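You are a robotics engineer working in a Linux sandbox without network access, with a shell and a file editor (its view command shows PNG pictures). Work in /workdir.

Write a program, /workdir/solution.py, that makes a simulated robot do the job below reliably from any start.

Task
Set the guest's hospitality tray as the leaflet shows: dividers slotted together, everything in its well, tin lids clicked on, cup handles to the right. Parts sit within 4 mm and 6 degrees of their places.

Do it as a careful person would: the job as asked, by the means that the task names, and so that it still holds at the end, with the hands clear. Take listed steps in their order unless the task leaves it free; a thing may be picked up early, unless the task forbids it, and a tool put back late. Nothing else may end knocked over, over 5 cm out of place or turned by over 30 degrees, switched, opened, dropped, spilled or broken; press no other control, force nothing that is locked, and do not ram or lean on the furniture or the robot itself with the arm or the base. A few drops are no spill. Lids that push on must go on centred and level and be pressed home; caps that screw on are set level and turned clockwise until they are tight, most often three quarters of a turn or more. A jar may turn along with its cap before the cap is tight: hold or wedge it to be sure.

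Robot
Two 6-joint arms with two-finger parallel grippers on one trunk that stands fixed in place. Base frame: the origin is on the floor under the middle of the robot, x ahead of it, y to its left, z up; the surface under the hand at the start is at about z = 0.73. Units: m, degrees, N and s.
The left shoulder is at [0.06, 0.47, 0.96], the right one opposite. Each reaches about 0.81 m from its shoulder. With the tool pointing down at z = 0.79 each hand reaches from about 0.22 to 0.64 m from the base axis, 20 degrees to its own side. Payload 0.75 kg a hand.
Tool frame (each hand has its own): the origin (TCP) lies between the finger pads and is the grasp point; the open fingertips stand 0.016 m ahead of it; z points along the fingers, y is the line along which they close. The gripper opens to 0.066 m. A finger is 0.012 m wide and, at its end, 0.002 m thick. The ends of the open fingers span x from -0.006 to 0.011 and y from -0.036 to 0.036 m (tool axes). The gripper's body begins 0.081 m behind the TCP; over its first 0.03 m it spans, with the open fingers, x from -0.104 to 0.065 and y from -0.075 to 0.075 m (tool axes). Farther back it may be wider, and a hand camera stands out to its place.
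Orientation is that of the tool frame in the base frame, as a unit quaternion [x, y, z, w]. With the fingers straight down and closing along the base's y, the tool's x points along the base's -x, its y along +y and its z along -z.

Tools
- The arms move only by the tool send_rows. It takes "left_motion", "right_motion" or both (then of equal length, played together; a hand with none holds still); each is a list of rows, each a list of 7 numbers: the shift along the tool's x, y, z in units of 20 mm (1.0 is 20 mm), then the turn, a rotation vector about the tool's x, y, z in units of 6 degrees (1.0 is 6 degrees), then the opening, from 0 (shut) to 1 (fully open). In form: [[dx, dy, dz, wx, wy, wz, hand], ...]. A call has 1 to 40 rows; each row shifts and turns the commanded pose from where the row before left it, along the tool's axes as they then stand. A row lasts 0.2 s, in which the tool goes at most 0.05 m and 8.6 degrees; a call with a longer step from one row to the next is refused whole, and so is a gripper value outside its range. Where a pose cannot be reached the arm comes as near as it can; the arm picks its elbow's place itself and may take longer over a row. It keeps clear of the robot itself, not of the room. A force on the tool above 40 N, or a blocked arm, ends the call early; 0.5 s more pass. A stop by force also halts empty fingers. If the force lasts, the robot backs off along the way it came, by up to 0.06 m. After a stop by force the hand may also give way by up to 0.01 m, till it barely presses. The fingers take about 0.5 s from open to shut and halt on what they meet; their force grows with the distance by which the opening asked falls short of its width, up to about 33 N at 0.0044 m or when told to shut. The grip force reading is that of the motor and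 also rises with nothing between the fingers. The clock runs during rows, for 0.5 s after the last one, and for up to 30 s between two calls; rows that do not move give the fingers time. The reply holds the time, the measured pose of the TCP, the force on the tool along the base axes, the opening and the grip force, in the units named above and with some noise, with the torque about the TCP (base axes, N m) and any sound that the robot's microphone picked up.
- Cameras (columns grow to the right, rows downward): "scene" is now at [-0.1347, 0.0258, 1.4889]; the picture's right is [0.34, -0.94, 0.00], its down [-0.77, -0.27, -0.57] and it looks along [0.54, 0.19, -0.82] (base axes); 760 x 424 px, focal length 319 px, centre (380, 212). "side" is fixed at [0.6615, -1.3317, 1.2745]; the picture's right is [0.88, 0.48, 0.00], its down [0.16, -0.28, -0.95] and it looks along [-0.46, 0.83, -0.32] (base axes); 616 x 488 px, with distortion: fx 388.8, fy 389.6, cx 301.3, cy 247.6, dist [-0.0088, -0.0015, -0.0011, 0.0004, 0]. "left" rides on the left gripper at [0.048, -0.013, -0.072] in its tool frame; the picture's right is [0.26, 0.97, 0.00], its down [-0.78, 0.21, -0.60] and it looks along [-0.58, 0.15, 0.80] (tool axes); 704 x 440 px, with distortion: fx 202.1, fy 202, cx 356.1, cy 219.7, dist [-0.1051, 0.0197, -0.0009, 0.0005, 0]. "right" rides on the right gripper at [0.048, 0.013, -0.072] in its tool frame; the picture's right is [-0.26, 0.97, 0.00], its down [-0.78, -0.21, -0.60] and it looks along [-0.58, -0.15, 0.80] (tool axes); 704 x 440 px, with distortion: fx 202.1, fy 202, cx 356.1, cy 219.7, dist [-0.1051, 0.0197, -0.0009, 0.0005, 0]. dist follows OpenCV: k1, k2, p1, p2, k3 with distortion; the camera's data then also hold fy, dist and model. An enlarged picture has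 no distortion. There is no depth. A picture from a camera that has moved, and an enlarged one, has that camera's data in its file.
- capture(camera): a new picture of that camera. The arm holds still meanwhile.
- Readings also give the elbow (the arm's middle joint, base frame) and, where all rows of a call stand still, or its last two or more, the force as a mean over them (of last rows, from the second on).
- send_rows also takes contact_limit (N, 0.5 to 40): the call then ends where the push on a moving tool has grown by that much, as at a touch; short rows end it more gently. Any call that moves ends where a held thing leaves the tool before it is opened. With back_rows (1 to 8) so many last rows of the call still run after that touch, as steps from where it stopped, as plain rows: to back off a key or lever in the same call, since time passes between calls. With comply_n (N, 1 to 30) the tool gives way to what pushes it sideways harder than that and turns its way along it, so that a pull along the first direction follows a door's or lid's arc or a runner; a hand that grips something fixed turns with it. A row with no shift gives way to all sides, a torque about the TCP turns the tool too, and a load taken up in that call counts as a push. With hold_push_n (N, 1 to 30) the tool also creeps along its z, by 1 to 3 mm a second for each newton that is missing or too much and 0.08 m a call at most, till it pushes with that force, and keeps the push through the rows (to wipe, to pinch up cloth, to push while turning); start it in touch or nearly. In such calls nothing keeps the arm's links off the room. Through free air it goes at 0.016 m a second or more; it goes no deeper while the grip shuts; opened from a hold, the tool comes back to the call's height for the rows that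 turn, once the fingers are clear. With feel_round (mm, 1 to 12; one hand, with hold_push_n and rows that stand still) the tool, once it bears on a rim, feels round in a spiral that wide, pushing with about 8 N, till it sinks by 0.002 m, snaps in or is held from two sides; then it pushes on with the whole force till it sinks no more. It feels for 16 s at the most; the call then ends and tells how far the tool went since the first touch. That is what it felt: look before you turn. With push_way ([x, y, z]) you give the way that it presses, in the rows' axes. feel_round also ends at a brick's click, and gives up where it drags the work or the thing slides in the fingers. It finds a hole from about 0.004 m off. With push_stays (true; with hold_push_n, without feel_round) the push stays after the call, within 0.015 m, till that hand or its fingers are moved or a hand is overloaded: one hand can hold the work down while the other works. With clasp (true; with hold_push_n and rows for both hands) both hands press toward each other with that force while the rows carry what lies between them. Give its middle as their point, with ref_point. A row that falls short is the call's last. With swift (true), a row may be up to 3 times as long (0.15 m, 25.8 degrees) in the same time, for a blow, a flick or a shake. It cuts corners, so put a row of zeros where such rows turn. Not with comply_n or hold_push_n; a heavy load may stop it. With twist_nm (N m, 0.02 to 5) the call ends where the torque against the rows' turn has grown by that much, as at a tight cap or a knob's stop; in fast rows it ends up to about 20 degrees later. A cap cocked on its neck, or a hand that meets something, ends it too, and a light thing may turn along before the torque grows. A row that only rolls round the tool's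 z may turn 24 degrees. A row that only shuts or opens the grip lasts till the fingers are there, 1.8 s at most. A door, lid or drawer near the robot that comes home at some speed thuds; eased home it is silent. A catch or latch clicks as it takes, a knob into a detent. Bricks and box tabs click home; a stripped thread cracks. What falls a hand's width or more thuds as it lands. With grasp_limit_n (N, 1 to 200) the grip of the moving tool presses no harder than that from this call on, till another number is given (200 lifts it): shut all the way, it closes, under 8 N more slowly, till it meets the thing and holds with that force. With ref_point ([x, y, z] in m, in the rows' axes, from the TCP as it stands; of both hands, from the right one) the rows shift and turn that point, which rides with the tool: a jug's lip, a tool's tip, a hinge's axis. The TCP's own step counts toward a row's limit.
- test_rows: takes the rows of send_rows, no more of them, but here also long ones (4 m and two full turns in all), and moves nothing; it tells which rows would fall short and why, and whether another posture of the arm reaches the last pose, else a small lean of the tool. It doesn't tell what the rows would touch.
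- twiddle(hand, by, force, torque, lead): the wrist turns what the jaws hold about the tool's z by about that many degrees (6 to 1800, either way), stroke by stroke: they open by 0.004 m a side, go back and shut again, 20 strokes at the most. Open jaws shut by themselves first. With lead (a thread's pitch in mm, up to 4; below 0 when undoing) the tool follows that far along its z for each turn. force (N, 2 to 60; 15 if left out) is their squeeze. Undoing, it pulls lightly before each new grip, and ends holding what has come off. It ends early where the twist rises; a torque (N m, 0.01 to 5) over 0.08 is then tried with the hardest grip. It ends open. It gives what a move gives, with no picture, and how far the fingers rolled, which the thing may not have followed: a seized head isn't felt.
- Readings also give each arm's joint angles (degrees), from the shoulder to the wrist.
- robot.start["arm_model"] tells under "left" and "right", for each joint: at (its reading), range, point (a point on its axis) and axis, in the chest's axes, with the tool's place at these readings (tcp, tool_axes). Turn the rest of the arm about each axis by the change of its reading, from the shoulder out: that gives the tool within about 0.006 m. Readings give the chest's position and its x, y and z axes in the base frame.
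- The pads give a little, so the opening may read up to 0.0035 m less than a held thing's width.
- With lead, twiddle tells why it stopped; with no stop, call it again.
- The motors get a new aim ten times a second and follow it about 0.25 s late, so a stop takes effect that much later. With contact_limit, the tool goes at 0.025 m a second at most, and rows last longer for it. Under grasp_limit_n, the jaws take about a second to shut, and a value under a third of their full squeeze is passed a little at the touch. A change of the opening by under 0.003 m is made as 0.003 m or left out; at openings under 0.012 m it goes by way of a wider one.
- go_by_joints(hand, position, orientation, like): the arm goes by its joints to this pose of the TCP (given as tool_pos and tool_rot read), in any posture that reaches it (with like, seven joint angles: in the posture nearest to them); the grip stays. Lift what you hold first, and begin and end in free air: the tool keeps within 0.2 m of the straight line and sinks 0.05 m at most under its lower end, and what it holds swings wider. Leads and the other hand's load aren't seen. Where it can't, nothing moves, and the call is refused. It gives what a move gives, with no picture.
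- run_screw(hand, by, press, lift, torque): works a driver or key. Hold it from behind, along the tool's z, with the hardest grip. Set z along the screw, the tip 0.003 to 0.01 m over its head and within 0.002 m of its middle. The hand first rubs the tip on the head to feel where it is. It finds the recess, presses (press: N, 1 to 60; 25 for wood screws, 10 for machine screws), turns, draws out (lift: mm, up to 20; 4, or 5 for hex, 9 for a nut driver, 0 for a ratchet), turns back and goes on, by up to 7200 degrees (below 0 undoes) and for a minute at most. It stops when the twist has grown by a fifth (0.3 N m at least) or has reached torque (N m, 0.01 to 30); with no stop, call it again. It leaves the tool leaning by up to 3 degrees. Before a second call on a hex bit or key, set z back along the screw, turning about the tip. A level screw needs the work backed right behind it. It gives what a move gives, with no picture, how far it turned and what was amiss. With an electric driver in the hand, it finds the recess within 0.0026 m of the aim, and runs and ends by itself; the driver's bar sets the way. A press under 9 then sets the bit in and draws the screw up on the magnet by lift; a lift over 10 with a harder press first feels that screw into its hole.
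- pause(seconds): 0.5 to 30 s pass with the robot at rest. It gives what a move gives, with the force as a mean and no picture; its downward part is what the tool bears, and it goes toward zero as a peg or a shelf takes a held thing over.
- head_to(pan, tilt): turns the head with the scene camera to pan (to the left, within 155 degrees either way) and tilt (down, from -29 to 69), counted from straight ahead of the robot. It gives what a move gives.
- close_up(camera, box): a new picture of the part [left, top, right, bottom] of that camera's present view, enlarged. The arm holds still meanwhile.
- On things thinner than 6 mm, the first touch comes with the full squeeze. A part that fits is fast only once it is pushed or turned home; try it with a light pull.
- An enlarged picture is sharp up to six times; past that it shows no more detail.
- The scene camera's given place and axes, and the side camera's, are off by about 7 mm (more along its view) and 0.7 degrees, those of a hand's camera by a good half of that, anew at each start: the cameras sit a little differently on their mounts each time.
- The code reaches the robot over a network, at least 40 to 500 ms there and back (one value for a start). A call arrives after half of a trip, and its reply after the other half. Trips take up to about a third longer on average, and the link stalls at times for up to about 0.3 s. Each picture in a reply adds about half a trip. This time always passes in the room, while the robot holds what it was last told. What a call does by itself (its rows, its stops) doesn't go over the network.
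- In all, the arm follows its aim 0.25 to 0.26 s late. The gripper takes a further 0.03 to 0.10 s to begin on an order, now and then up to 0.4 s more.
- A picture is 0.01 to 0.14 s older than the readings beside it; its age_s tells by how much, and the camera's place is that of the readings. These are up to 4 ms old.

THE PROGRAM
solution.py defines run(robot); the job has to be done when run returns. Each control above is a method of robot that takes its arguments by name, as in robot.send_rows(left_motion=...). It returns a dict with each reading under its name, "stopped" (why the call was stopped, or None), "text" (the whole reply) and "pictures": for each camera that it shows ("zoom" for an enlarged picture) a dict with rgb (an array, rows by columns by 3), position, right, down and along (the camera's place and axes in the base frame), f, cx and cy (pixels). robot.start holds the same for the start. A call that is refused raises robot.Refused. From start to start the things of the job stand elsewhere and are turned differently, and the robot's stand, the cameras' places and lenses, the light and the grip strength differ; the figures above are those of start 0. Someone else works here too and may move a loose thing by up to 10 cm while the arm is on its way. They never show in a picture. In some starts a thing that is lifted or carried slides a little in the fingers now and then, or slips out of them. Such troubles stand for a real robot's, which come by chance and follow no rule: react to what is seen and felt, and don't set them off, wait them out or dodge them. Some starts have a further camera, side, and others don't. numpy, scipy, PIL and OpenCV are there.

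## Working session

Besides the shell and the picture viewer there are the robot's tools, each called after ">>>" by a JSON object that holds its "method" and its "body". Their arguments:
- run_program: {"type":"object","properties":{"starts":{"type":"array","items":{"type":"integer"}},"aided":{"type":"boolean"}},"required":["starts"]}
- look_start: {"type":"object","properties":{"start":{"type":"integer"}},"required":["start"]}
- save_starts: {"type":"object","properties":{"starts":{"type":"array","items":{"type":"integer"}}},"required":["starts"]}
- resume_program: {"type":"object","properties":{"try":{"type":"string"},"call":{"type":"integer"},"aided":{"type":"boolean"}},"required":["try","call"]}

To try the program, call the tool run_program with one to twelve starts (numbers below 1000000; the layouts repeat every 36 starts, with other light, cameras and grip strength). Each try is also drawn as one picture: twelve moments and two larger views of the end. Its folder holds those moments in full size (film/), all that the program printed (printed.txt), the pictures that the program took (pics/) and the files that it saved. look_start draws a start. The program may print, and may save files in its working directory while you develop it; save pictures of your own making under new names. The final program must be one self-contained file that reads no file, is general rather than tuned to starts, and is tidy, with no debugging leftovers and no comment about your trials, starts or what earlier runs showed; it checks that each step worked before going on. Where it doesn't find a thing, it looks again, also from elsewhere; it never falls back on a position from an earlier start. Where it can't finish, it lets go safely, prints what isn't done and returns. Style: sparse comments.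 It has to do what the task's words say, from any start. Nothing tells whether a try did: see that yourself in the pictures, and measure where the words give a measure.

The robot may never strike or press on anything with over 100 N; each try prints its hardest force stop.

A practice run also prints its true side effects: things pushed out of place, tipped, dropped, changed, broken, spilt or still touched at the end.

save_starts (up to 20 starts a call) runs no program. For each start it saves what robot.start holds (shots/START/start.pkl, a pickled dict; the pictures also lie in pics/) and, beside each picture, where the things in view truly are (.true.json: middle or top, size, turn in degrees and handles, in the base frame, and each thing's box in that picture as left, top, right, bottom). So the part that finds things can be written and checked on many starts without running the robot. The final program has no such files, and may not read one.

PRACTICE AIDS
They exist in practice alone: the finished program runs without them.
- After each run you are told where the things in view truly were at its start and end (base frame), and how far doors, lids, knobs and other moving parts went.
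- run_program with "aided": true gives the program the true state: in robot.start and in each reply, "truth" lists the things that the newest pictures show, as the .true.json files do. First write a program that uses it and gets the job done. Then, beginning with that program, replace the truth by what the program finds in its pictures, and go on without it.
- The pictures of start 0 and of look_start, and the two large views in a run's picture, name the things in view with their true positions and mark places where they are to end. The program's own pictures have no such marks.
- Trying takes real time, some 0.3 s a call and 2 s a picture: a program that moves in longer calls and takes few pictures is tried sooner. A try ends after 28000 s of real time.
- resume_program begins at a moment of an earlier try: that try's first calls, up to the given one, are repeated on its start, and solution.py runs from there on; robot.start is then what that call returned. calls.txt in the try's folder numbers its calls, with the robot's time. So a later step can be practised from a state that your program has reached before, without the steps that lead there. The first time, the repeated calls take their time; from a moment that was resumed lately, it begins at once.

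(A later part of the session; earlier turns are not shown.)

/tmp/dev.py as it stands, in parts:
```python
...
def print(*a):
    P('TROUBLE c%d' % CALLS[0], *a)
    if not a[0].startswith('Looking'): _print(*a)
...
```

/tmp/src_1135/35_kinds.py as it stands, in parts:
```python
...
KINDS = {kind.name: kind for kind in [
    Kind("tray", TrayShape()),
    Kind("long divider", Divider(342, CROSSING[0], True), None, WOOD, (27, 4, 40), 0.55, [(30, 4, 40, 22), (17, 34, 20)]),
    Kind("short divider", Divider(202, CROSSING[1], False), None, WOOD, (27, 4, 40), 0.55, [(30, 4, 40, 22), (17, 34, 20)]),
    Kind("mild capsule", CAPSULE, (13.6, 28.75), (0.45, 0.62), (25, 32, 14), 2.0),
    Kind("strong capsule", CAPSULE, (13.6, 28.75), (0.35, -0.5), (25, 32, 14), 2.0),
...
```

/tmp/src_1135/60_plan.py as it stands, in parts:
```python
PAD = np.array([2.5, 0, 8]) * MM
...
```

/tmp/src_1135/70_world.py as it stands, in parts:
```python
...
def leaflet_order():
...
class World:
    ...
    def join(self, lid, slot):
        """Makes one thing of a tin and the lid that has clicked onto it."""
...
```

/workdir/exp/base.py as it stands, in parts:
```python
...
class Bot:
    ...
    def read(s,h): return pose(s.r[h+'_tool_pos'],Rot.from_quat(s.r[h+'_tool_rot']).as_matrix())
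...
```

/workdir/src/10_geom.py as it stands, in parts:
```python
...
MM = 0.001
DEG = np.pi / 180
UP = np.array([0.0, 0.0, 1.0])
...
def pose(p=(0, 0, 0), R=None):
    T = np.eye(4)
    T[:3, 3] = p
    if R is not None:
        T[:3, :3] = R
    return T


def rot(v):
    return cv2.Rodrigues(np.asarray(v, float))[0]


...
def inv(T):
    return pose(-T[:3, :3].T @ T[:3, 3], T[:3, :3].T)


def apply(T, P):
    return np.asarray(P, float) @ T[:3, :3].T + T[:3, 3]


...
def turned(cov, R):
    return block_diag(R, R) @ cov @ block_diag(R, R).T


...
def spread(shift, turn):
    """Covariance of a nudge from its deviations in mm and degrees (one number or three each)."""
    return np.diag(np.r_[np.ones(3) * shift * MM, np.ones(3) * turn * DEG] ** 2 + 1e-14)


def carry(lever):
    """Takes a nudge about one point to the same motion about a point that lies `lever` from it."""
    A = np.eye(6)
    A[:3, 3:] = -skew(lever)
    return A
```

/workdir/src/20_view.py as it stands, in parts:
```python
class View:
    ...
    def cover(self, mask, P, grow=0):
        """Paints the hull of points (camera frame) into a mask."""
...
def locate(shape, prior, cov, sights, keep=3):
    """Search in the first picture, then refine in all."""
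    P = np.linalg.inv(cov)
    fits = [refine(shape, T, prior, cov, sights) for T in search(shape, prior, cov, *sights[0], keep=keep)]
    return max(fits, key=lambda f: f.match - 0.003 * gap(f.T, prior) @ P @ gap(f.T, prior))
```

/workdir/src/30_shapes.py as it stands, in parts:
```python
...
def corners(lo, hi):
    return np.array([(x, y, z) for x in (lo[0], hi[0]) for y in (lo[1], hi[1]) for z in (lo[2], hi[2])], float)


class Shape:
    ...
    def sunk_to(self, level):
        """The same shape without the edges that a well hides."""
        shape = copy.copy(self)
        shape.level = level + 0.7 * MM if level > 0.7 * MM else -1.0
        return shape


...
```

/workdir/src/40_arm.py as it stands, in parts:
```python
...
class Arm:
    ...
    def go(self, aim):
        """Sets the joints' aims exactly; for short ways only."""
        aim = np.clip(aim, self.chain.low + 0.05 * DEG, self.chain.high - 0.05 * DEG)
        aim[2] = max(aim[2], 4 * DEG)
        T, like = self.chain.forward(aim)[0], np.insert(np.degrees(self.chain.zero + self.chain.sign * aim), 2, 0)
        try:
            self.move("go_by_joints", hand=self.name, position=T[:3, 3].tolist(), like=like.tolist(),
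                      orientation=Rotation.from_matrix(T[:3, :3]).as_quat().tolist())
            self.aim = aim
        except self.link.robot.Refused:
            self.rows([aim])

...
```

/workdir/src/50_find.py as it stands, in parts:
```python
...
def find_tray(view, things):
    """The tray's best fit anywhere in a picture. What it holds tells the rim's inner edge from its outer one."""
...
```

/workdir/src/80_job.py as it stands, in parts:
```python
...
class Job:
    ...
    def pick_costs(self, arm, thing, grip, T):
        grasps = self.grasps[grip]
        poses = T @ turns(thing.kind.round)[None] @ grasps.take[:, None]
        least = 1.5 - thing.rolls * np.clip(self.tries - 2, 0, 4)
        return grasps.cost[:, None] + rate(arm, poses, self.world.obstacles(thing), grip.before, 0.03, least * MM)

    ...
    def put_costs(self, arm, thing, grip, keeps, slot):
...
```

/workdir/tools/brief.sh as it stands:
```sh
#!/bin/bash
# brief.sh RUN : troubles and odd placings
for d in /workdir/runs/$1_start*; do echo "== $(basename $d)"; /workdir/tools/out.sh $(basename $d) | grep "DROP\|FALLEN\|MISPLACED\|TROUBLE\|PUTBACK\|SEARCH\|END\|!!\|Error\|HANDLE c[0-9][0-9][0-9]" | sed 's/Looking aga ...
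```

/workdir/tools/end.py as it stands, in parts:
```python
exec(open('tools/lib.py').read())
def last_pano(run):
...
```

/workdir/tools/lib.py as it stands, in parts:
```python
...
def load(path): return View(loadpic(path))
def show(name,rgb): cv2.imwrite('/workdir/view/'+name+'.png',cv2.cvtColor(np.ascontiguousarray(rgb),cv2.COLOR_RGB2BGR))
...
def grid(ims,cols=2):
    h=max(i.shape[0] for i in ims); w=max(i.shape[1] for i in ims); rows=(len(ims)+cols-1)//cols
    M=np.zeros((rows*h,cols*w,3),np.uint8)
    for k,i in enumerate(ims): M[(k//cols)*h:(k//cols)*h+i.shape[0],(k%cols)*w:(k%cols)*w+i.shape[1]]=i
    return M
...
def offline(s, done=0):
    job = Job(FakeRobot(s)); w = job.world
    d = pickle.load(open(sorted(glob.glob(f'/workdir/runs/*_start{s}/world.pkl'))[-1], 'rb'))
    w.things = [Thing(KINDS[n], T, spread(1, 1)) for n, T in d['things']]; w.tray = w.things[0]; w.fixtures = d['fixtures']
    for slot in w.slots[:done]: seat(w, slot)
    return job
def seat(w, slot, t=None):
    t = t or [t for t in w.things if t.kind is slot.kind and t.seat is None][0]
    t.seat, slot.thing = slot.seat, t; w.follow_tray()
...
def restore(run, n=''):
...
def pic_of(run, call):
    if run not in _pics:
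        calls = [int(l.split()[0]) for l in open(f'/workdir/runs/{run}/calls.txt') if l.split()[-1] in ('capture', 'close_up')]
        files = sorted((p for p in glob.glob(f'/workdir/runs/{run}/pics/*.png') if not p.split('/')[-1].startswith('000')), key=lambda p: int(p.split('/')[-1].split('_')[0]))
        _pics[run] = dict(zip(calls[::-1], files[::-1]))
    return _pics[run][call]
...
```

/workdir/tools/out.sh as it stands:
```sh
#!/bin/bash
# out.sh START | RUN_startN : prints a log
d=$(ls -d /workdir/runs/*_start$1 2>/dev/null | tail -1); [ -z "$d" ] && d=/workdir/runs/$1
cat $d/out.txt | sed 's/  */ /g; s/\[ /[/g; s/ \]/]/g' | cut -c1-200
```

View /workdir/view/a.png

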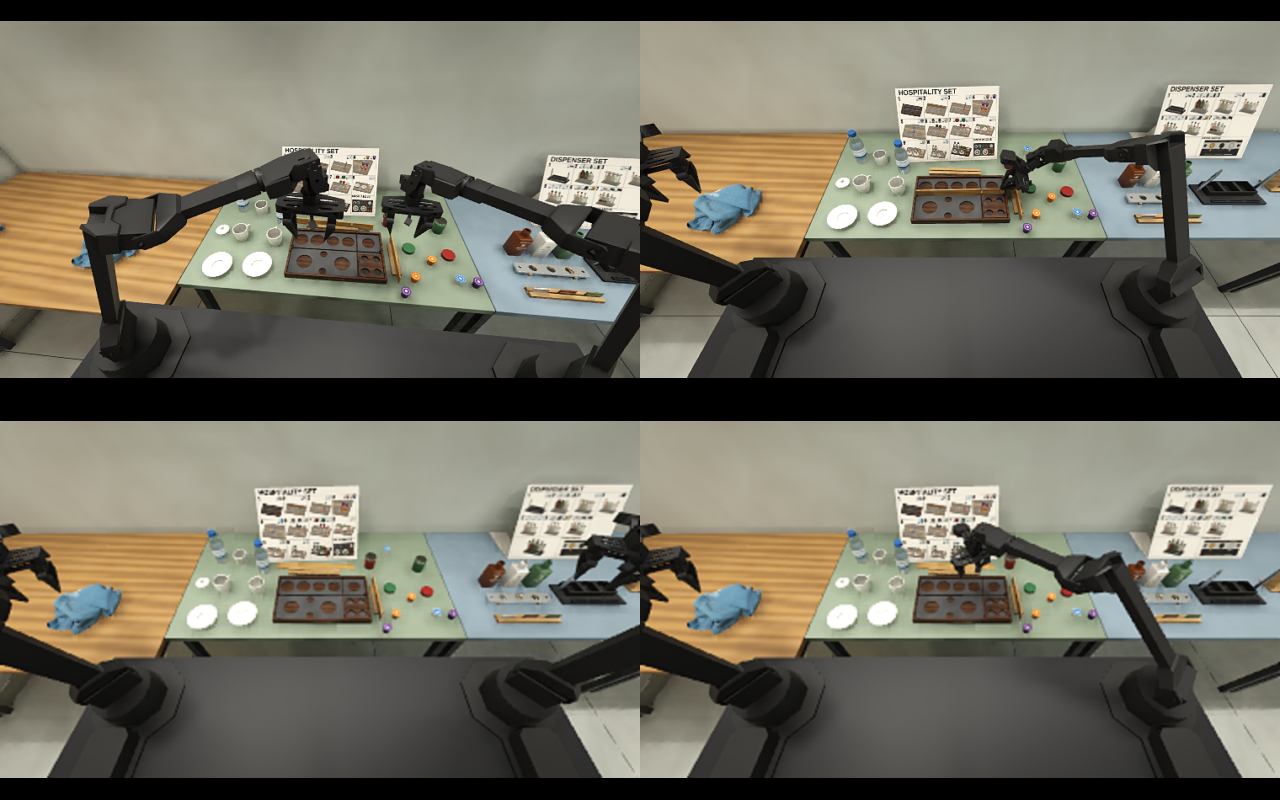

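```bash
cd /workdir; python - <<'E'
exec(open('tools/lib.py').read())
run='047_start104'
ims=[]
for n in ('074_zoom','103_zoom','137_zoom','205_zoom','289_zoom','311_zoom'):
    im=load(f'runs/{run}/pics/{n}.png').rgb; im=(255*(im/255.)**0.7).astype(np.uint8); im=cv2.resize(im,None,fx=760/im.shape[1],fy=760/im.shape[1]); cv2.putText(im,n,(4,16),0,0.6,(255,255,0)); ims.append(im)
show('a',grid(ims,2))
ims=[]
for n in ('052_zoom','066_zoom','079_zoom','101_zoom','135_zoom','287_zoom'):
    im=load(f'runs/{run}/pics/{n}.png').rgb; im=(255*(im/255.)**0.7).astype(np.uint8); k=min(700/im.shape[1],440/im.shape[0]); im=cv2.resize(im,None,fx=k,fy=k); cv2.putText(im,n,(4,16),0,0.6,(255,255,0)); ims.append(im)
show('b',grid(ims,2))
E
ls runs/047_start104/pics | grep png | sort -n | sed -n 90,125p | tr '\n' ' '
```

```text
310_scene.png 311_zoom.png 345_scene.png 346_zoom.png 347_zoom.png 348_zoom.png 349_zoom.png 350_zoom.png 351_zoom.png 355_zoom.png 364_scene.png 365_zoom.png 366_zoom.png 367_zoom.png 368_zoom.png 369_zoom.png 370_zoom.png 374_zoom.png 384_scene.png 385_zoom.png 386_zoom.png 387_zoom.png 388_zoom.png 389_zoom.png 390_zoom.png 394_zoom.png 402_scene.png 403_zoom.png 404_zoom.png 405_zoom.png 406_zoom.png 407_zoom.png 408_zoom.png 412_zoom.png 421_scene.png 422_zoom.png 
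```

View /workdir/view/a.png

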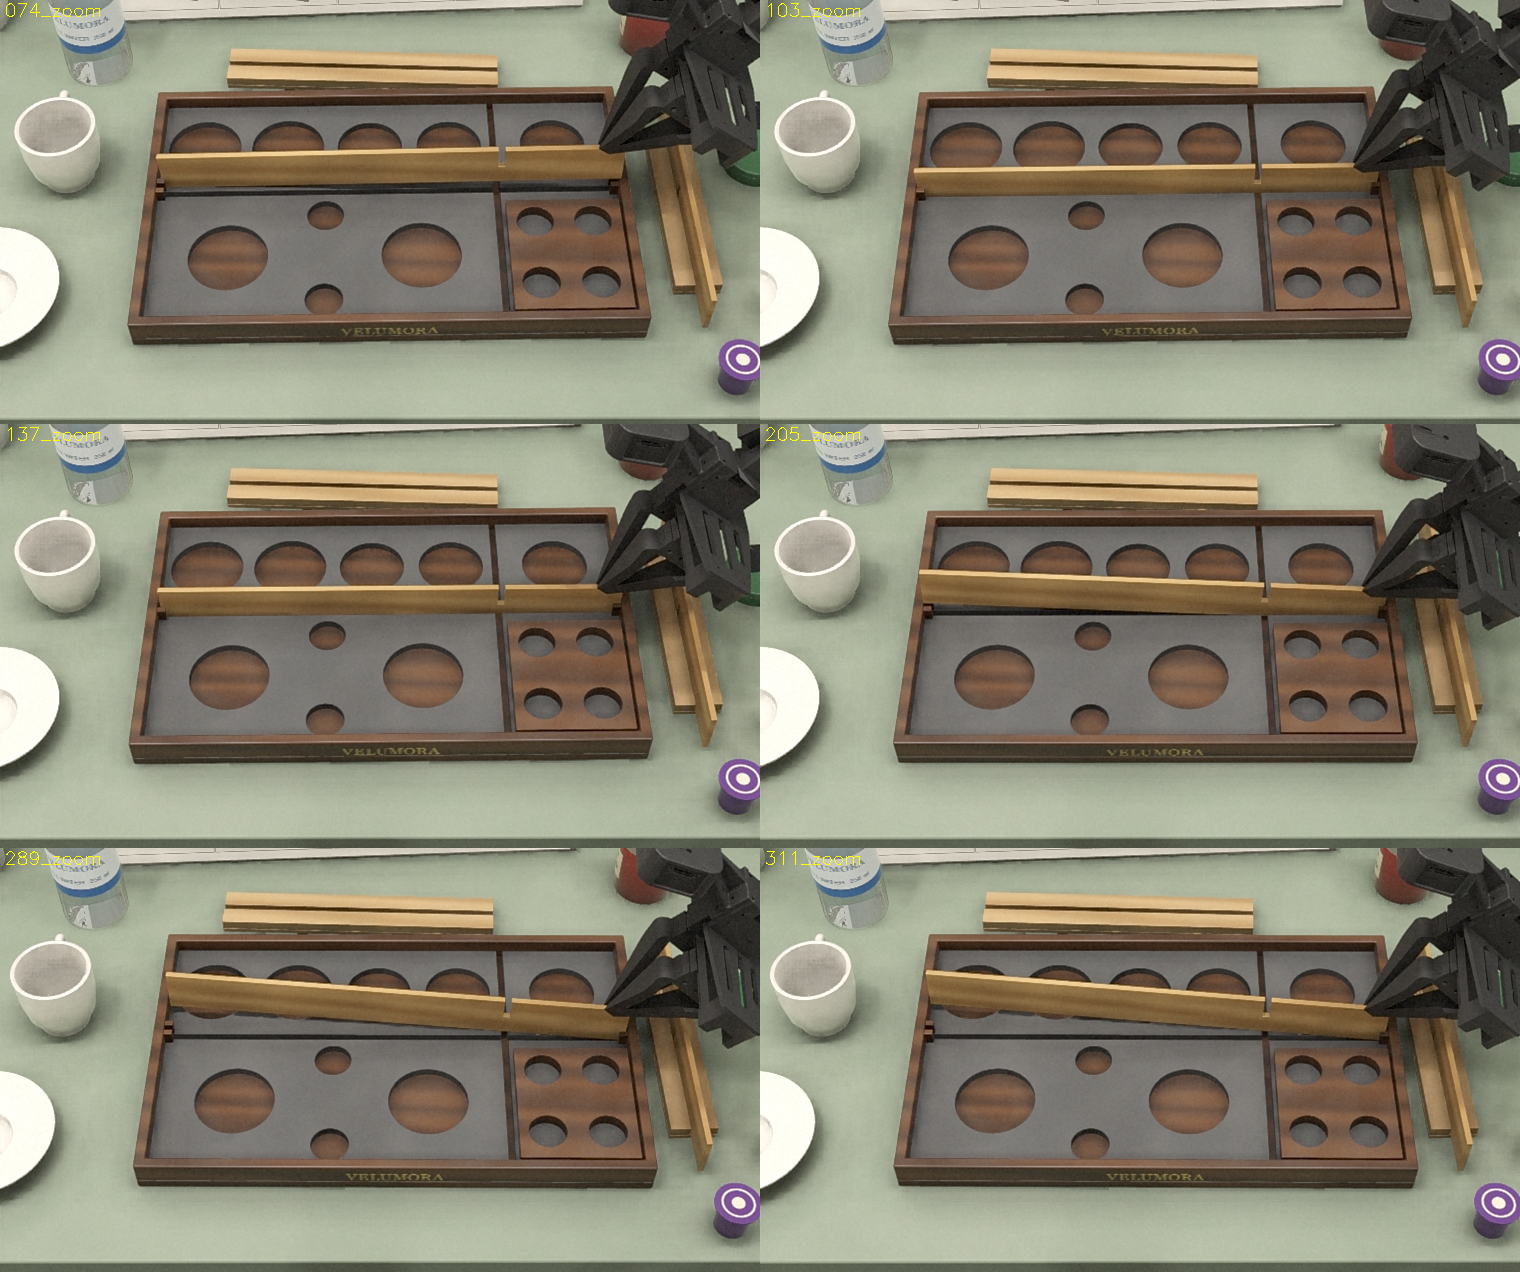

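View /workdir/view/b.png

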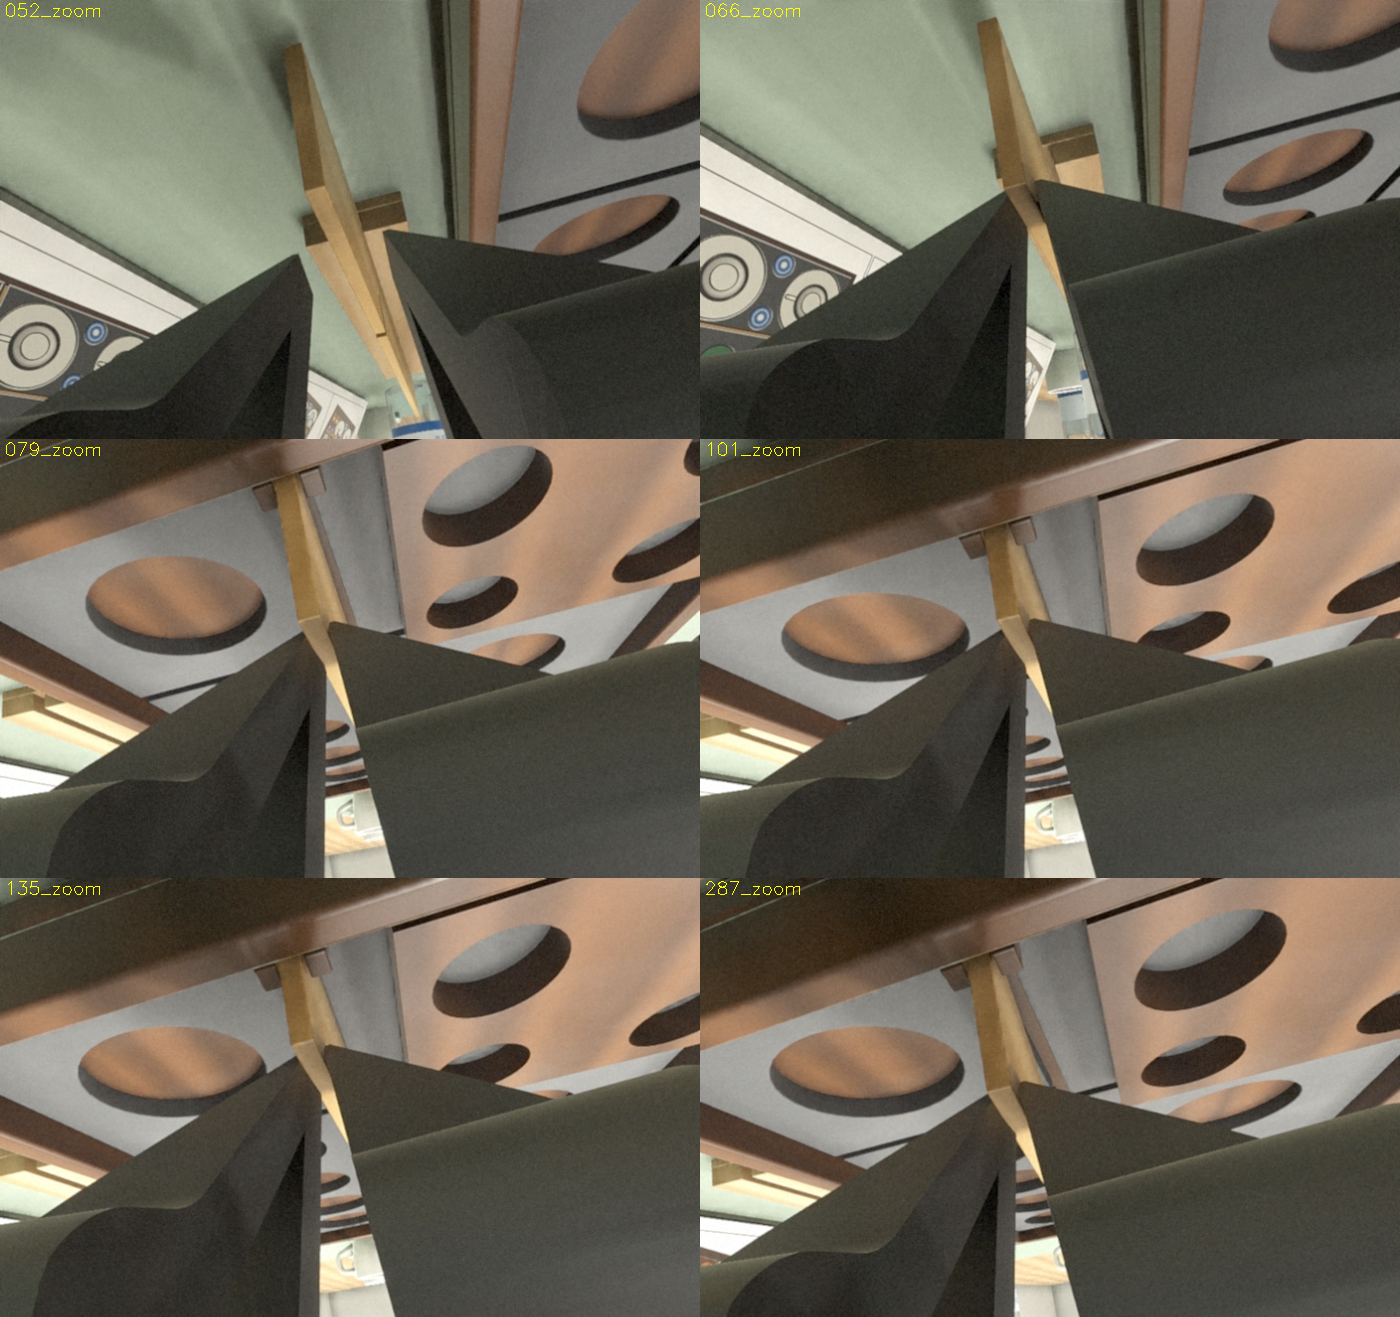

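```bash
cd /workdir; cat > exp/d1.py <<'E'
exec(open('tools/lib.py').read())
run='047_start104'; shape=KINDS['long divider'].shape; seat=leaflet_order()[0].seat
files=sorted(glob.glob(f'runs/{run}/pics/*.png'),key=lambda p:int(p.split('/')[-1].split('_')[0]))
trayT=None
for i,p in enumerate(files):
    n=int(p.split('/')[-1].split('_')[0])
    if 70<n<320 and files[i-1].endswith('scene.png') and p.endswith('zoom.png'):
        v=load(p); v.T=v.told; hand=load(files[i-3]).told
        f=find_tray(v,[]) if trayT is None else locate(KINDS['tray'].shape,trayT,spread(3,0.5),[(v,v.T,None)]); trayT=f.T
        best=None
        for z in (0.01,0.02,0.03,0.04):
          for pitch in (-2,0,2,4,6):
            g=locate(shape,trayT@pose(UP*z)@seat@pose(R=rot((0,pitch*DEG,0))),spread(np.array([1,2,4]),np.array([0.5,1,0.4])),[(v,v.T,None)],2)
            if best is None or g.match>best.match: best=g
        D=inv(trayT@seat)@best.T; a,b=apply(D,[(-0.171,0,0),(0.171,0,0)])-[(-0.171,0,0),(0.171,0,0)]
        pitch=np.degrees(np.arcsin(-D[2,0])); hl=np.degrees(np.arctan2(hand[1,2],-hand[2,2]))
        print(n,'m%.2f'%best.match,'far',(a/MM).round(1),'near',(b/MM).round(1),'pitch %.1f cam lean %.1f diff %.1f'%(pitch,hl,hl-pitch),'cam',(hand[:3,3]/MM).round(0),'tray',(trayT[:2,3]/MM).round(1))
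E
python exp/d1.py; cat > exp/d2.py <<'E'
exec(open('tools/lib.py').read())
for s in (32,34,35,23,3):
    run=sorted(glob.glob(f'runs/*_start{s}/world.pkl'))[-1].split('/')[1]; job=restore(run); w=job.world
    t=[t for t in w.things if t.kind.name=='long divider'][0]; slot=w.slots[0]; grip=t.kind.standing[0]; g=job.grasps[grip]
    for arm in job.link.arms:
        c=job.pick_costs(arm,t,grip,t.T).min(1); rows=np.flatnonzero(np.isfinite(c))
        if not len(rows): continue
        c=c[rows]+job.put_costs(arm,t,grip,g.keep[rows],slot).min(1)
        x=(apply(g.keep[rows][0],PAD)[0]); xs=np.array([apply(k,PAD)[0] for k in g.keep[rows]]).round(3)
        print(s,arm.name,[(int(x*1000),round(c[xs==x].min(),1),round(np.degrees(np.arccos(-g.keep[rows][xs==x][c[xs==x].argmin()][2,2])))) for x in np.unique(xs)])
E
python exp/d2.py | sed 's/np.float64//g'
```

```text
74 m0.85 far [ 1.9  1.5 15.1] near [ 1.8 -2.  23. ] pitch -1.3 cam lean 71.4 diff 72.7 cam [ 472. -232.  831.] tray [465.3   0.2]
81 m0.86 far [-0.3 -0.8 18.2] near [-0.3 -3.1 16.1] pitch 0.4 cam lean 72.1 diff 71.8 cam [ 471. -231.  822.] tray [465.2   0.1]
103 m0.62 far [-0.6  0.2  5.6] near [-0.6  0.   5.6] pitch 0.0 cam lean 73.0 diff 73.0 cam [ 471. -231.  808.] tray [465.2  -0.4]
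116 m0.83 far [1.  0.9 2.8] near [ 0.9 -1.7 11.8] pitch -1.5 cam lean 71.6 diff 73.1 cam [ 469. -231.  820.] tray [464.6  -0.8]
137 m0.66 far [0.9 0.1 5.8] near [ 0.9 -0.2  5.8] pitch -0.0 cam lean 71.5 diff 71.5 cam [ 469. -232.  810.] tray [464.6  -1. ]
149 m0.83 far [1.  0.6 2.5] near [ 0.9 -1.6 11.7] pitch -1.6 cam lean 70.1 diff 71.6 cam [ 467. -231.  822.] tray [464.1  -1.6]
168 m0.71 far [-0.9  0.1 47.3] near [-3.1 -1.5  8.2] pitch 6.6 cam lean 75.7 diff 69.1 cam [ 460. -236.  810.] tray [463.9  -3.6]
178 m0.61 far [ 0.4  1.9 58.1] near [-2.1 -2.  16.4] pitch 7.0 cam lean 76.9 diff 69.9 cam [ 461. -238.  817.] tray [463.8  -3.6]
205 m0.80 far [-1.6  0.4 20.1] near [-2.  -3.   3.4] pitch 2.8 cam lean 77.5 diff 74.7 cam [ 460. -238.  802.] tray [463.6  -5.3]
217 m0.66 far [-0.6  2.  48.4] near [-2.  -2.8 17.5] pitch 5.2 cam lean 75.2 diff 70.0 cam [ 457. -237.  819.] tray [463.5  -5.4]
237 m0.64 far [ 0.1  5.  41.5] near [-1.7 -3.   7.9] pitch 5.6 cam lean 76.0 diff 70.4 cam [ 456. -238.  810.] tray [463.4  -5.5]
245 m0.62 far [-0.1  2.6 50.2] near [-1.7 -3.4 18. ] pitch 5.4 cam lean 76.2 diff 70.8 cam [ 457. -240.  817.] tray [463.3  -6.1]
259 m0.62 far [-0.3  0.8 49.6] near [-2.8 -2.2  8.9] pitch 6.8 cam lean 77.1 diff 70.3 cam [ 456. -241.  808.] tray [463.2  -7.8]
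270 m0.71 far [-0.7  2.4 46.8] near [-2.1 -2.1 16.5] pitch 5.1 cam lean 76.5 diff 71.4 cam [ 458. -240.  816.] tray [463.4  -7.8]
289 m0.80 far [-1.3  1.8 42.6] near [-2.8 -3.5 11.2] pitch 5.3 cam lean 77.2 diff 72.0 cam [ 457. -242.  807.] tray [463.   -8.6]
297 m0.72 far [-0.8  0.8 45.9] near [-2.  -2.  17.8] pitch 4.7 cam lean 76.0 diff 71.3 cam [ 457. -242.  818.] tray [463.1  -8.7]
311 m0.78 far [-1.9  2.8 43.2] near [-3.5 -3.2 10.7] pitch 5.4 cam lean 77.6 diff 72.2 cam [ 456. -242.  807.] tray [463.1  -9.2]
32 right [(120, (22.1), 38), (140, (19.7), 38), (160, (15.1), 38)]
34 left [(-100, (18.0), 14), (-80, (14.3), 30), (-60, (19.4), 30), (-40, (21.8), 38)]
35 left [(-160, (25.0), 10), (-140, (22.4), 22), (-120, (19.9), 30), (-100, (22.5), 38)]
23 right [(120, (20.7), 30), (140, (16.2), 30), (160, (14.1), 38)]
3 left [(-160, (14.8), 22), (-140, (14.8), 30), (-120, (19.1), 22), (-100, (20.7), 30)]
```

```bash
cd /workdir; grep -n "POSTS" src/30_shapes.py | head -2; python - <<'E'
exec(open('tools/lib.py').read())
run='047_start107'
files=sorted(glob.glob(f'runs/{run}/pics/*.png'),key=lambda p:int(p.split('/')[-1].split('_')[0]))
calls=[l.split() for l in open(f'runs/{run}/calls.txt')]
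print([ ' '.join(c) for c in calls if len(c)>4][:10])
seq=[c[-1] for c in calls]
for i in range(len(seq)-6):
    if seq[i]=='capture' and seq[i+1:i+6]==['close_up']*5: print('survey at call',calls[i][0],calls[i][1],pic_of(run,int(calls[i][0])).split('/')[-1], 'before:', ' '.join(f"{c[0]}{c[-1][0:2]}" for c in calls[max(0,i-16):i]))
E
ls runs/047_start107/film
```

```text
4:FLOOR, FOAM, RIM, POSTS = 7.55, 14.0, 24.5, 26.0
72:    size, height = 360 * MM, POSTS * MM
[]
survey at call 19 30.9 023_scene.png before: 3go 4go 5go 6go 7se 8go 9se 10go 11go 12go 13go 14go 15go 16se 17go 18he
survey at call 72 126.0 087_scene.png before: 56ca 57se 58go 59cl 60ca 61ca 62go 63go 64go 65se 66go 67go 68go 69go 70se 71go
survey at call 290 406.2 314_scene.png before: 274cl 275se 276go 277cl 278ca 279ca 280go 281go 282cl 283se 284go 285go 286go 287go 288se 289go
survey at call 1304 1753.2 1342_scene.png before: 1288go 1289go 1290se 1291go 1292go 1293go 1294go 1295go 1296go 1297go 1298go 1299go 1300go 1301go 1302se 1303go
survey at call 1355 1818.9 1393_scene.png before: 1339go 1340go 1341ca 1342cl 1343se 1344go 1345go 1346go 1347ca 1348cl 1349se 1350go 1351go 1352go 1353se 1354go
00_0s.png
01_105s.png
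02_251s.png
03_406s.png
04_599s.png
05_838s.png
06_1084s.png
07_1259s.png
08_1403s.png
09_1484s.png
10_1623s.png
11_1824s.png
```

```bash
cd /workdir; python - <<'E'
exec(open('tools/lib.py').read())
run='047_start107'
calls=[l.split() for l in open(f'runs/{run}/calls.txt')]
seq=[c[-1] for c in calls]
for i in range(len(seq)-6):
    if seq[i]=='capture' and seq[i+1:i+4]==['close_up']*3: print('survey at call',calls[i][0],calls[i][1],pic_of(run,int(calls[i][0])).split('/')[-1], 'before:', ' '.join(f"{c[0]}{c[-1][0:2]}" for c in calls[max(0,i-16):i]))
print(' '.join(f"{c[0]}{c[-1][0:2]}:{float(c[1]):.0f}" for c in calls[1225:1305]))
fs=sorted(glob.glob(f'runs/{run}/film/*.png'))
ims=[cv2.cvtColor(cv2.imread(fs[i]),cv2.COLOR_BGR2RGB) for i in (1,9,10,11)]
show('a',grid(ims,2))
E
cat runs/047_start107/printed.txt | cut -c1-120
```

```text
survey at call 19 30.9 023_scene.png before: 3go 4go 5go 6go 7se 8go 9se 10go 11go 12go 13go 14go 15go 16se 17go 18he
survey at call 72 126.0 087_scene.png before: 56ca 57se 58go 59cl 60ca 61ca 62go 63go 64go 65se 66go 67go 68go 69go 70se 71go
survey at call 290 406.2 314_scene.png before: 274cl 275se 276go 277cl 278ca 279ca 280go 281go 282cl 283se 284go 285go 286go 287go 288se 289go
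survey at call 1304 1753.2 1342_scene.png before: 1288go 1289go 1290se 1291go 1292go 1293go 1294go 1295go 1296go 1297go 1298go 1299go 1300go 1301go 1302se 1303go
survey at call 1355 1818.9 1393_scene.png before: 1339go 1340go 1341ca 1342cl 1343se 1344go 1345go 1346go 1347ca 1348cl 1349se 1350go 1351go 1352go 1353se 1354go
1226ca:1650 1227cl:1651 1228go:1652 1229go:1654 1230go:1655 1231go:1656 1232go:1657 1233go:1658 1234ca:1659 1235cl:1660 1236go:1661 1237go:1662 1238go:1664 1239go:1665 1240go:1666 1241go:1667 1242go:1668 1243go:1670 1244go:1671 1245go:1672 1246ca:1672 1247cl:1673 1248se:1675 1249go:1676 1250go:1677 1251go:1678 1252ca:1679 1253cl:1680 1254se:1684 1255go:1685 1256cl:1686 1257ca:1686 1258ca:1687 1259go:1689 1260go:1690 1261cl:1690 1262go:1692 1263go:1693 1264go:1694 1265go:1696 1266go:1697 1267go:1698 1268go:1699 1269go:1700 1270go:1702 1271go:1703 1272go:1704 1273go:1705 1274go:1706 1275se:1709 1276go:1710 1277go:1711 1278go:1712 1279go:1714 1280go:1715 1281go:1716 1282go:1717 1283go:1718 1284se:1721 1285go:1722 1286go:1724 1287go:1725 1288go:1726 1289go:1727 1290se:1730 1291go:1731 1292go:1732 1293go:1734 1294go:1735 1295go:1736 1296go:1738 1297go:1739 1298go:1740 1299go:1742 1300go:1743 1301go:1744 1302se:1752 1303go:1753 1304ca:1753 1305cl:1754
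Looking again: the left arm has met something.
Looking again: the strong capsule is not where it was.
Looking again: the left arm has met something.
Looking again: the left arm was stopped: stopped in row 9 (left hand): the force on the tool passed its limit at 40 N (t
Looking again: the left arm was stopped: stopped in row 9 (left hand): the force on the tool passed its limit at 40 N (t
Looking again: the left arm was stopped: stopped (left hand): the force on the tool passed its limit at 40 N (the readin
The tray is set.
```

View /workdir/view/a.png

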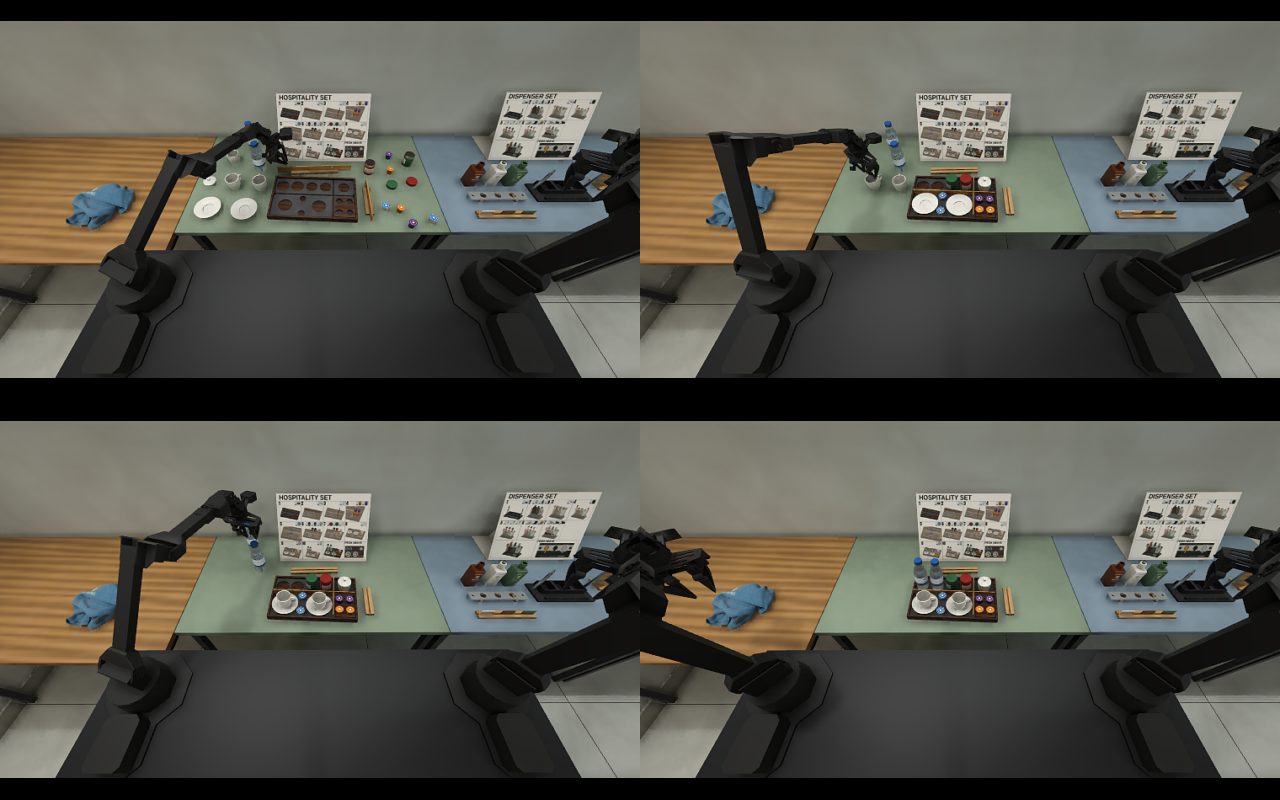

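```bash
cd /workdir; python - <<'E'
exec(open('tools/lib.py').read())
run='047_start107'
ims=[]
for c in (1257,1258,1261,1304):
    v=load(pic_of(run,c)); im=(255*(v.rgb/255.)**0.7).astype(np.uint8); print(c,pic_of(run,c).split('/')[-1],(v.told[:3,3]*1000).round(),v.told[:3,2].round(2))
    if c in(1257,1304): im=im[:300,100:600]
    k=min(640/im.shape[1],400/im.shape[0]); im=cv2.resize(im,None,fx=k,fy=k); cv2.putText(im,str(c),(4,16),0,0.6,(255,255,0)); ims.append(im)
show('a',grid(ims,2))
E
sed -n '1270,1304p' runs/047_start107/calls.txt | tr '\n' ';' | sed 's/go_by_joints/go/g'; python - <<'E'
import pickle,glob
d=pickle.load(open(sorted(glob.glob('/workdir/runs/*_start35/world.pkl'))[-1],'rb'))
print([(n,T[:3,3].round(3).tolist()) for n,T in d['things'] if n=='bottle'], d['fixtures']['leaflet'][0][:3,3], d['fixtures']['leaflet'][2])
E
tools/brief.sh 040 2>/dev/null | grep -i "force\|met some" | head; grep -l "passed its limit" runs/0[3-4]*/printed.txt runs/0[3-4]*/out.txt 2>/dev/null | head -20
```

```text
1257 1295_scene.png [-127.    0. 1493.] [ 0.62  0.   -0.79]
1258 1296_left.png [702. 330. 920.] [ 1.   -0.05 -0.03]
1261 1299_zoom.png [699. 326. 911.] [ 1.   -0.05 -0.02]
1304 1342_scene.png [-127.    0. 1493.] [ 0.62  0.   -0.79]
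1270 1701.5 s go;1271 1702.8 s go;1272 1704.0 s go;1273 1705.1 s go;1274 1706.4 s go;1275 1708.8 s send_rows;1276 1710.0 s go;1277 1711.2 s go;1278 1712.4 s go;1279 1713.6 s go;1280 1714.8 s go;1281 1716.0 s go;1282 1717.3 s go;1283 1718.5 s go;1284 1721.2 s send_rows;1285 1722.5 s go;1286 1723.7 s go;1287 1724.9 s go;1288 1726.1 s go;1289 1727.3 s go;1290 1730.1 s send_rows;1291 1731.3 s go;1292 1732.5 s go;1293 1733.7 s go;1294 1735.0 s go;1295 1736.5 s go;1296 1737.7 s go;1297 1738.9 s go;1298 1740.1 s go;1299 1741.5 s go;1300 1742.7 s go;1301 1743.9 s go;1302 1751.5 s send_rows;1303 1752.7 s go;1304 1753.2 s capture;[('bottle', [0.658, 0.276, 0.73]), ('bottle', [0.804, 0.33, 0.73])] [ 0.70869087 -0.02203997  0.73      ] [0.12  0.21  0.297]
c436 the right arm has met something.
c1020 the right arm has met something.
c2204 the right arm has met something.
c2371 the right arm has met something.
c2470 the right arm has met something.
runs/047_start107/printed.txt
runs/036_start42/out.txt
```

View /workdir/view/a.png

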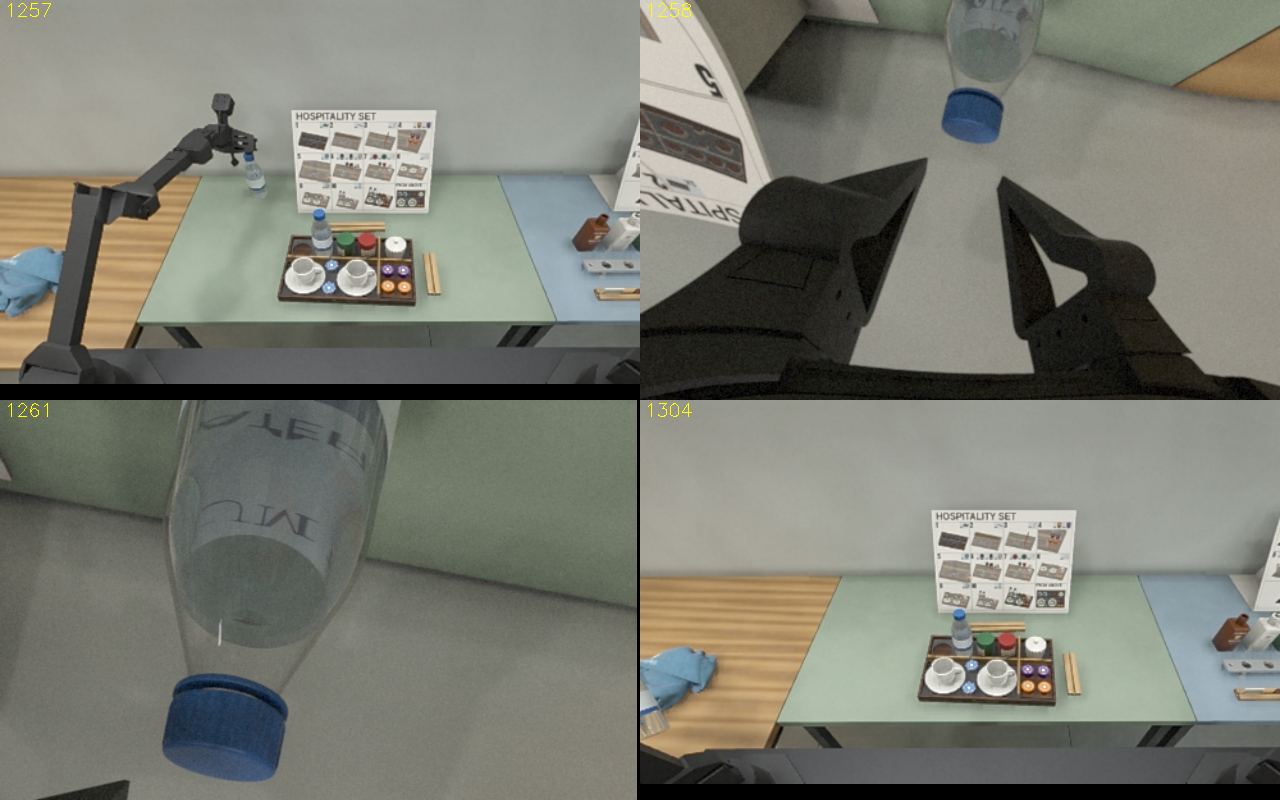

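```bash
cd /workdir; grep -n "^def locate" -A28 src/20_view.py; grep -n "^class Divider" -A32 src/30_shapes.py; cat > exp/d3.py <<'E'
exec(open('tools/lib.py').read())
run='047_start104'; shape=KINDS['long divider'].shape; seat=leaflet_order()[0].seat
ims=[]
for n in (103,137):
    v=load(f'runs/{run}/pics/{n}_zoom.png'); v.T=v.told; trayT=find_tray(v,[]).T
    v.cover(v.blind,apply(inv(v.T)@trayT,corners((0.145,-0.03,0.03),(0.3,0.06,0.15))))
    for hid in (0.00645,0.003):
      for z,pitch in ((0,0),(0.003,0),(0,1),(0,2),(0,-1),(0,-2)):
        T=trayT@pose(UP*z)@seat@pose((0.16,0,0.027),rot((0,pitch*DEG,0)))@pose((-0.16,0,-0.027)); ab=carry(T[:3,3]-apply(T,(0.16,0,0.027)))
        cov=ab@turned(spread(np.array([.6,.4,.6]),np.array([0.3,0.7,0.2])),T[:3,:3])@ab.T
        g=locate(shape.sunk_to(hid),T,cov,[(v,v.T,v.blind)])
        D=inv(trayT@seat)@g.T; a,b=apply(D,[(-0.171,0,0),(0.171,0,0)])-[(-0.171,0,0),(0.171,0,0)]
        print(n,hid,z,pitch,'m%.2f n%d'%(g.match,g.count),'far',(a/MM).round(1),'near',(b/MM).round(1))
E
python exp/d3.py
```

```text
220:def locate(shape, prior, cov, sights, keep=3):
221-    """Search in the first picture, then refine in all."""
222-    P = np.linalg.inv(cov)
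223-    fits = [refine(shape, T, prior, cov, sights) for T in search(shape, prior, cov, *sights[0], keep=keep)]
224-    return max(fits, key=lambda f: f.match - 0.003 * gap(f.T, prior) @ P @ gap(f.T, prior))
198:class Divider(Shape):
199-    """A board along x with a slot from its upper or lower edge; it may stand in a holder (length, width, height)."""
200-
201-    def __init__(self, length, slot, slot_up, holder=None):
202-        self.size, self.radius, self.height = length * MM, length / 2 * MM, 34 * MM
203-        self.slot, self.slot_up = slot, slot_up
204-        half, a, b = length / 2, slot - GROOVE, slot + GROOVE
205-        notch = [(b, 34), (b, 17), (a, 17), (a, 34)] if slot_up else [(b, 0), (b, 17), (a, 17), (a, 0)]
206-        face = [(half, 0), (half, 34), *notch, (-half, 34), (-half, 0)] if slot_up else [(half, 34), (half, 0), *notch, (-half, 0), (-half, 34)]
207-        self.lines = [((p[0], y, p[1]), (q[0], y, q[1])) for y in (-2, 2) for p, q in zip(face, face[1:] + face[:1])]
208-        self.lines += [((x, -2, z), (x, 2, z)) for x, z in face]
209-        bridge = (0, 17) if slot_up else (17, 34)
210-        self.boxes = [((-half, -2, 0), (a, 2, 34)), ((b, -2, 0), (half, 2, 34)), ((-half, -2, bridge[0]), (half, 2, bridge[1]))]
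211-        self.hulls = [corners((x, -2, 0), (x + length / 10, 2, 34)) * MM for x in np.arange(10) * length / 10 - half]
212-        self.skin = np.array([(x, y, z) for x in np.linspace(-half, half, 24) for y in (-2, 2) for z in (0, 34)]) * MM
213-        if holder:
214-            x, y, z = holder[0] / 2, holder[1] / 2, holder[2]
215-            self.boxes.append(((-x, -y, -4), (x, y, z)))
216-
217-    def notch(self):
218-        """The same board with only its slot's edges."""
219-        part = copy.copy(self)
220-        part.lines, part.size = [(a, b) for a, b in self.lines if max(abs(a[0] - self.slot), abs(b[0] - self.slot)) < 4], 20 * MM
221-        return part
222-
223-    def edges(self, eye, step):
224-        # Edges across the length are few, so they are sampled more closely.
225-        P, t = joined([line(a, b, step if a[0] != b[0] else step / 3) for a, b in self.lines])
226-        ok = ~np.any([behind_box(P, eye, np.add(lo, 0.02), np.subtract(hi, 0.02)) for lo, hi in self.boxes], 0)
227-        return P[ok], t[ok]
228-
229-
230-class Sheet(Shape):
103 0.00645 0 0 m0.89 n349 far [-0.5  0.1  0.5] near [-0.5  0.1  0.1]
103 0.00645 0.003 0 m0.88 n345 far [-0.4 -0.3  0.6] near [-0.5 -0.5  1.8]
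103 0.00645 0 1 m0.89 n351 far [-0.6 -0.2  0.9] near [-0.6  0.1  0. ]
103 0.00645 0 2 m0.89 n350 far [-0.6 -0.6  1.4] near [-0.6  0.1 -0.1]
103 0.00645 0 -1 m0.90 n352 far [-0.5  0.5 -0. ] near [-0.5  0.1  0.2]
103 0.00645 0 -2 m0.89 n349 far [-0.5  0.8 -0.5] near [-0.5  0.1  0.2]
103 0.003 0 0 m0.88 n350 far [-0.6  0.1  0.5] near [-0.6  0.1  0.1]
103 0.003 0.003 0 m0.87 n345 far [-0.4 -0.3  0.6] near [-0.4 -0.5  1.8]
103 0.003 0 1 m0.88 n351 far [-0.6 -0.2  0.9] near [-0.6  0.1  0. ]
103 0.003 0 2 m0.88 n350 far [-0.6 -0.6  1.4] near [-0.6  0.1 -0.1]
103 0.003 0 -1 m0.89 n352 far [-0.5  0.5 -0. ] near [-0.5  0.1  0.2]
103 0.003 0 -2 m0.88 n349 far [-0.5  0.8 -0.5] near [-0.5  0.1  0.2]
137 0.00645 0 0 m0.90 n352 far [0.8 0.3 0.1] near [ 0.8 -0.  -0.1]
137 0.00645 0.003 0 m0.79 n308 far [ 0.8 -0.6  0.6] near [ 0.8 -0.6  2. ]
137 0.00645 0 1 m0.89 n349 far [ 0.7 -0.3  0.9] near [ 0.7 -0.1 -0.2]
137 0.00645 0 2 m0.86 n337 far [ 0.5 -1.   1.8] near [ 0.5 -0.1 -0.2]
137 0.00645 0 -1 m0.90 n352 far [ 0.8  0.8 -0.5] near [ 0.8 -0.  -0. ]
137 0.00645 0 -2 m0.91 n354 far [ 0.8  1.2 -1.1] near [ 0.8 -0.1  0. ]
137 0.003 0 0 m0.89 n352 far [0.8 0.3 0.1] near [ 0.8 -0.  -0.1]
137 0.003 0.003 0 m0.78 n307 far [ 0.8 -0.6  0.6] near [ 0.8 -0.6  2. ]
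137 0.003 0 1 m0.88 n348 far [ 0.7 -0.3  0.9] near [ 0.7 -0.1 -0.2]
137 0.003 0 2 m0.85 n337 far [ 0.5 -1.   1.9] near [ 0.5 -0.1 -0.2]
137 0.003 0 -1 m0.89 n352 far [ 0.8  0.8 -0.5] near [ 0.8 -0.  -0. ]
137 0.003 0 -2 m0.90 n354 far [ 0.8  1.2 -1.1] near [ 0.8 -0.   0. ]
```

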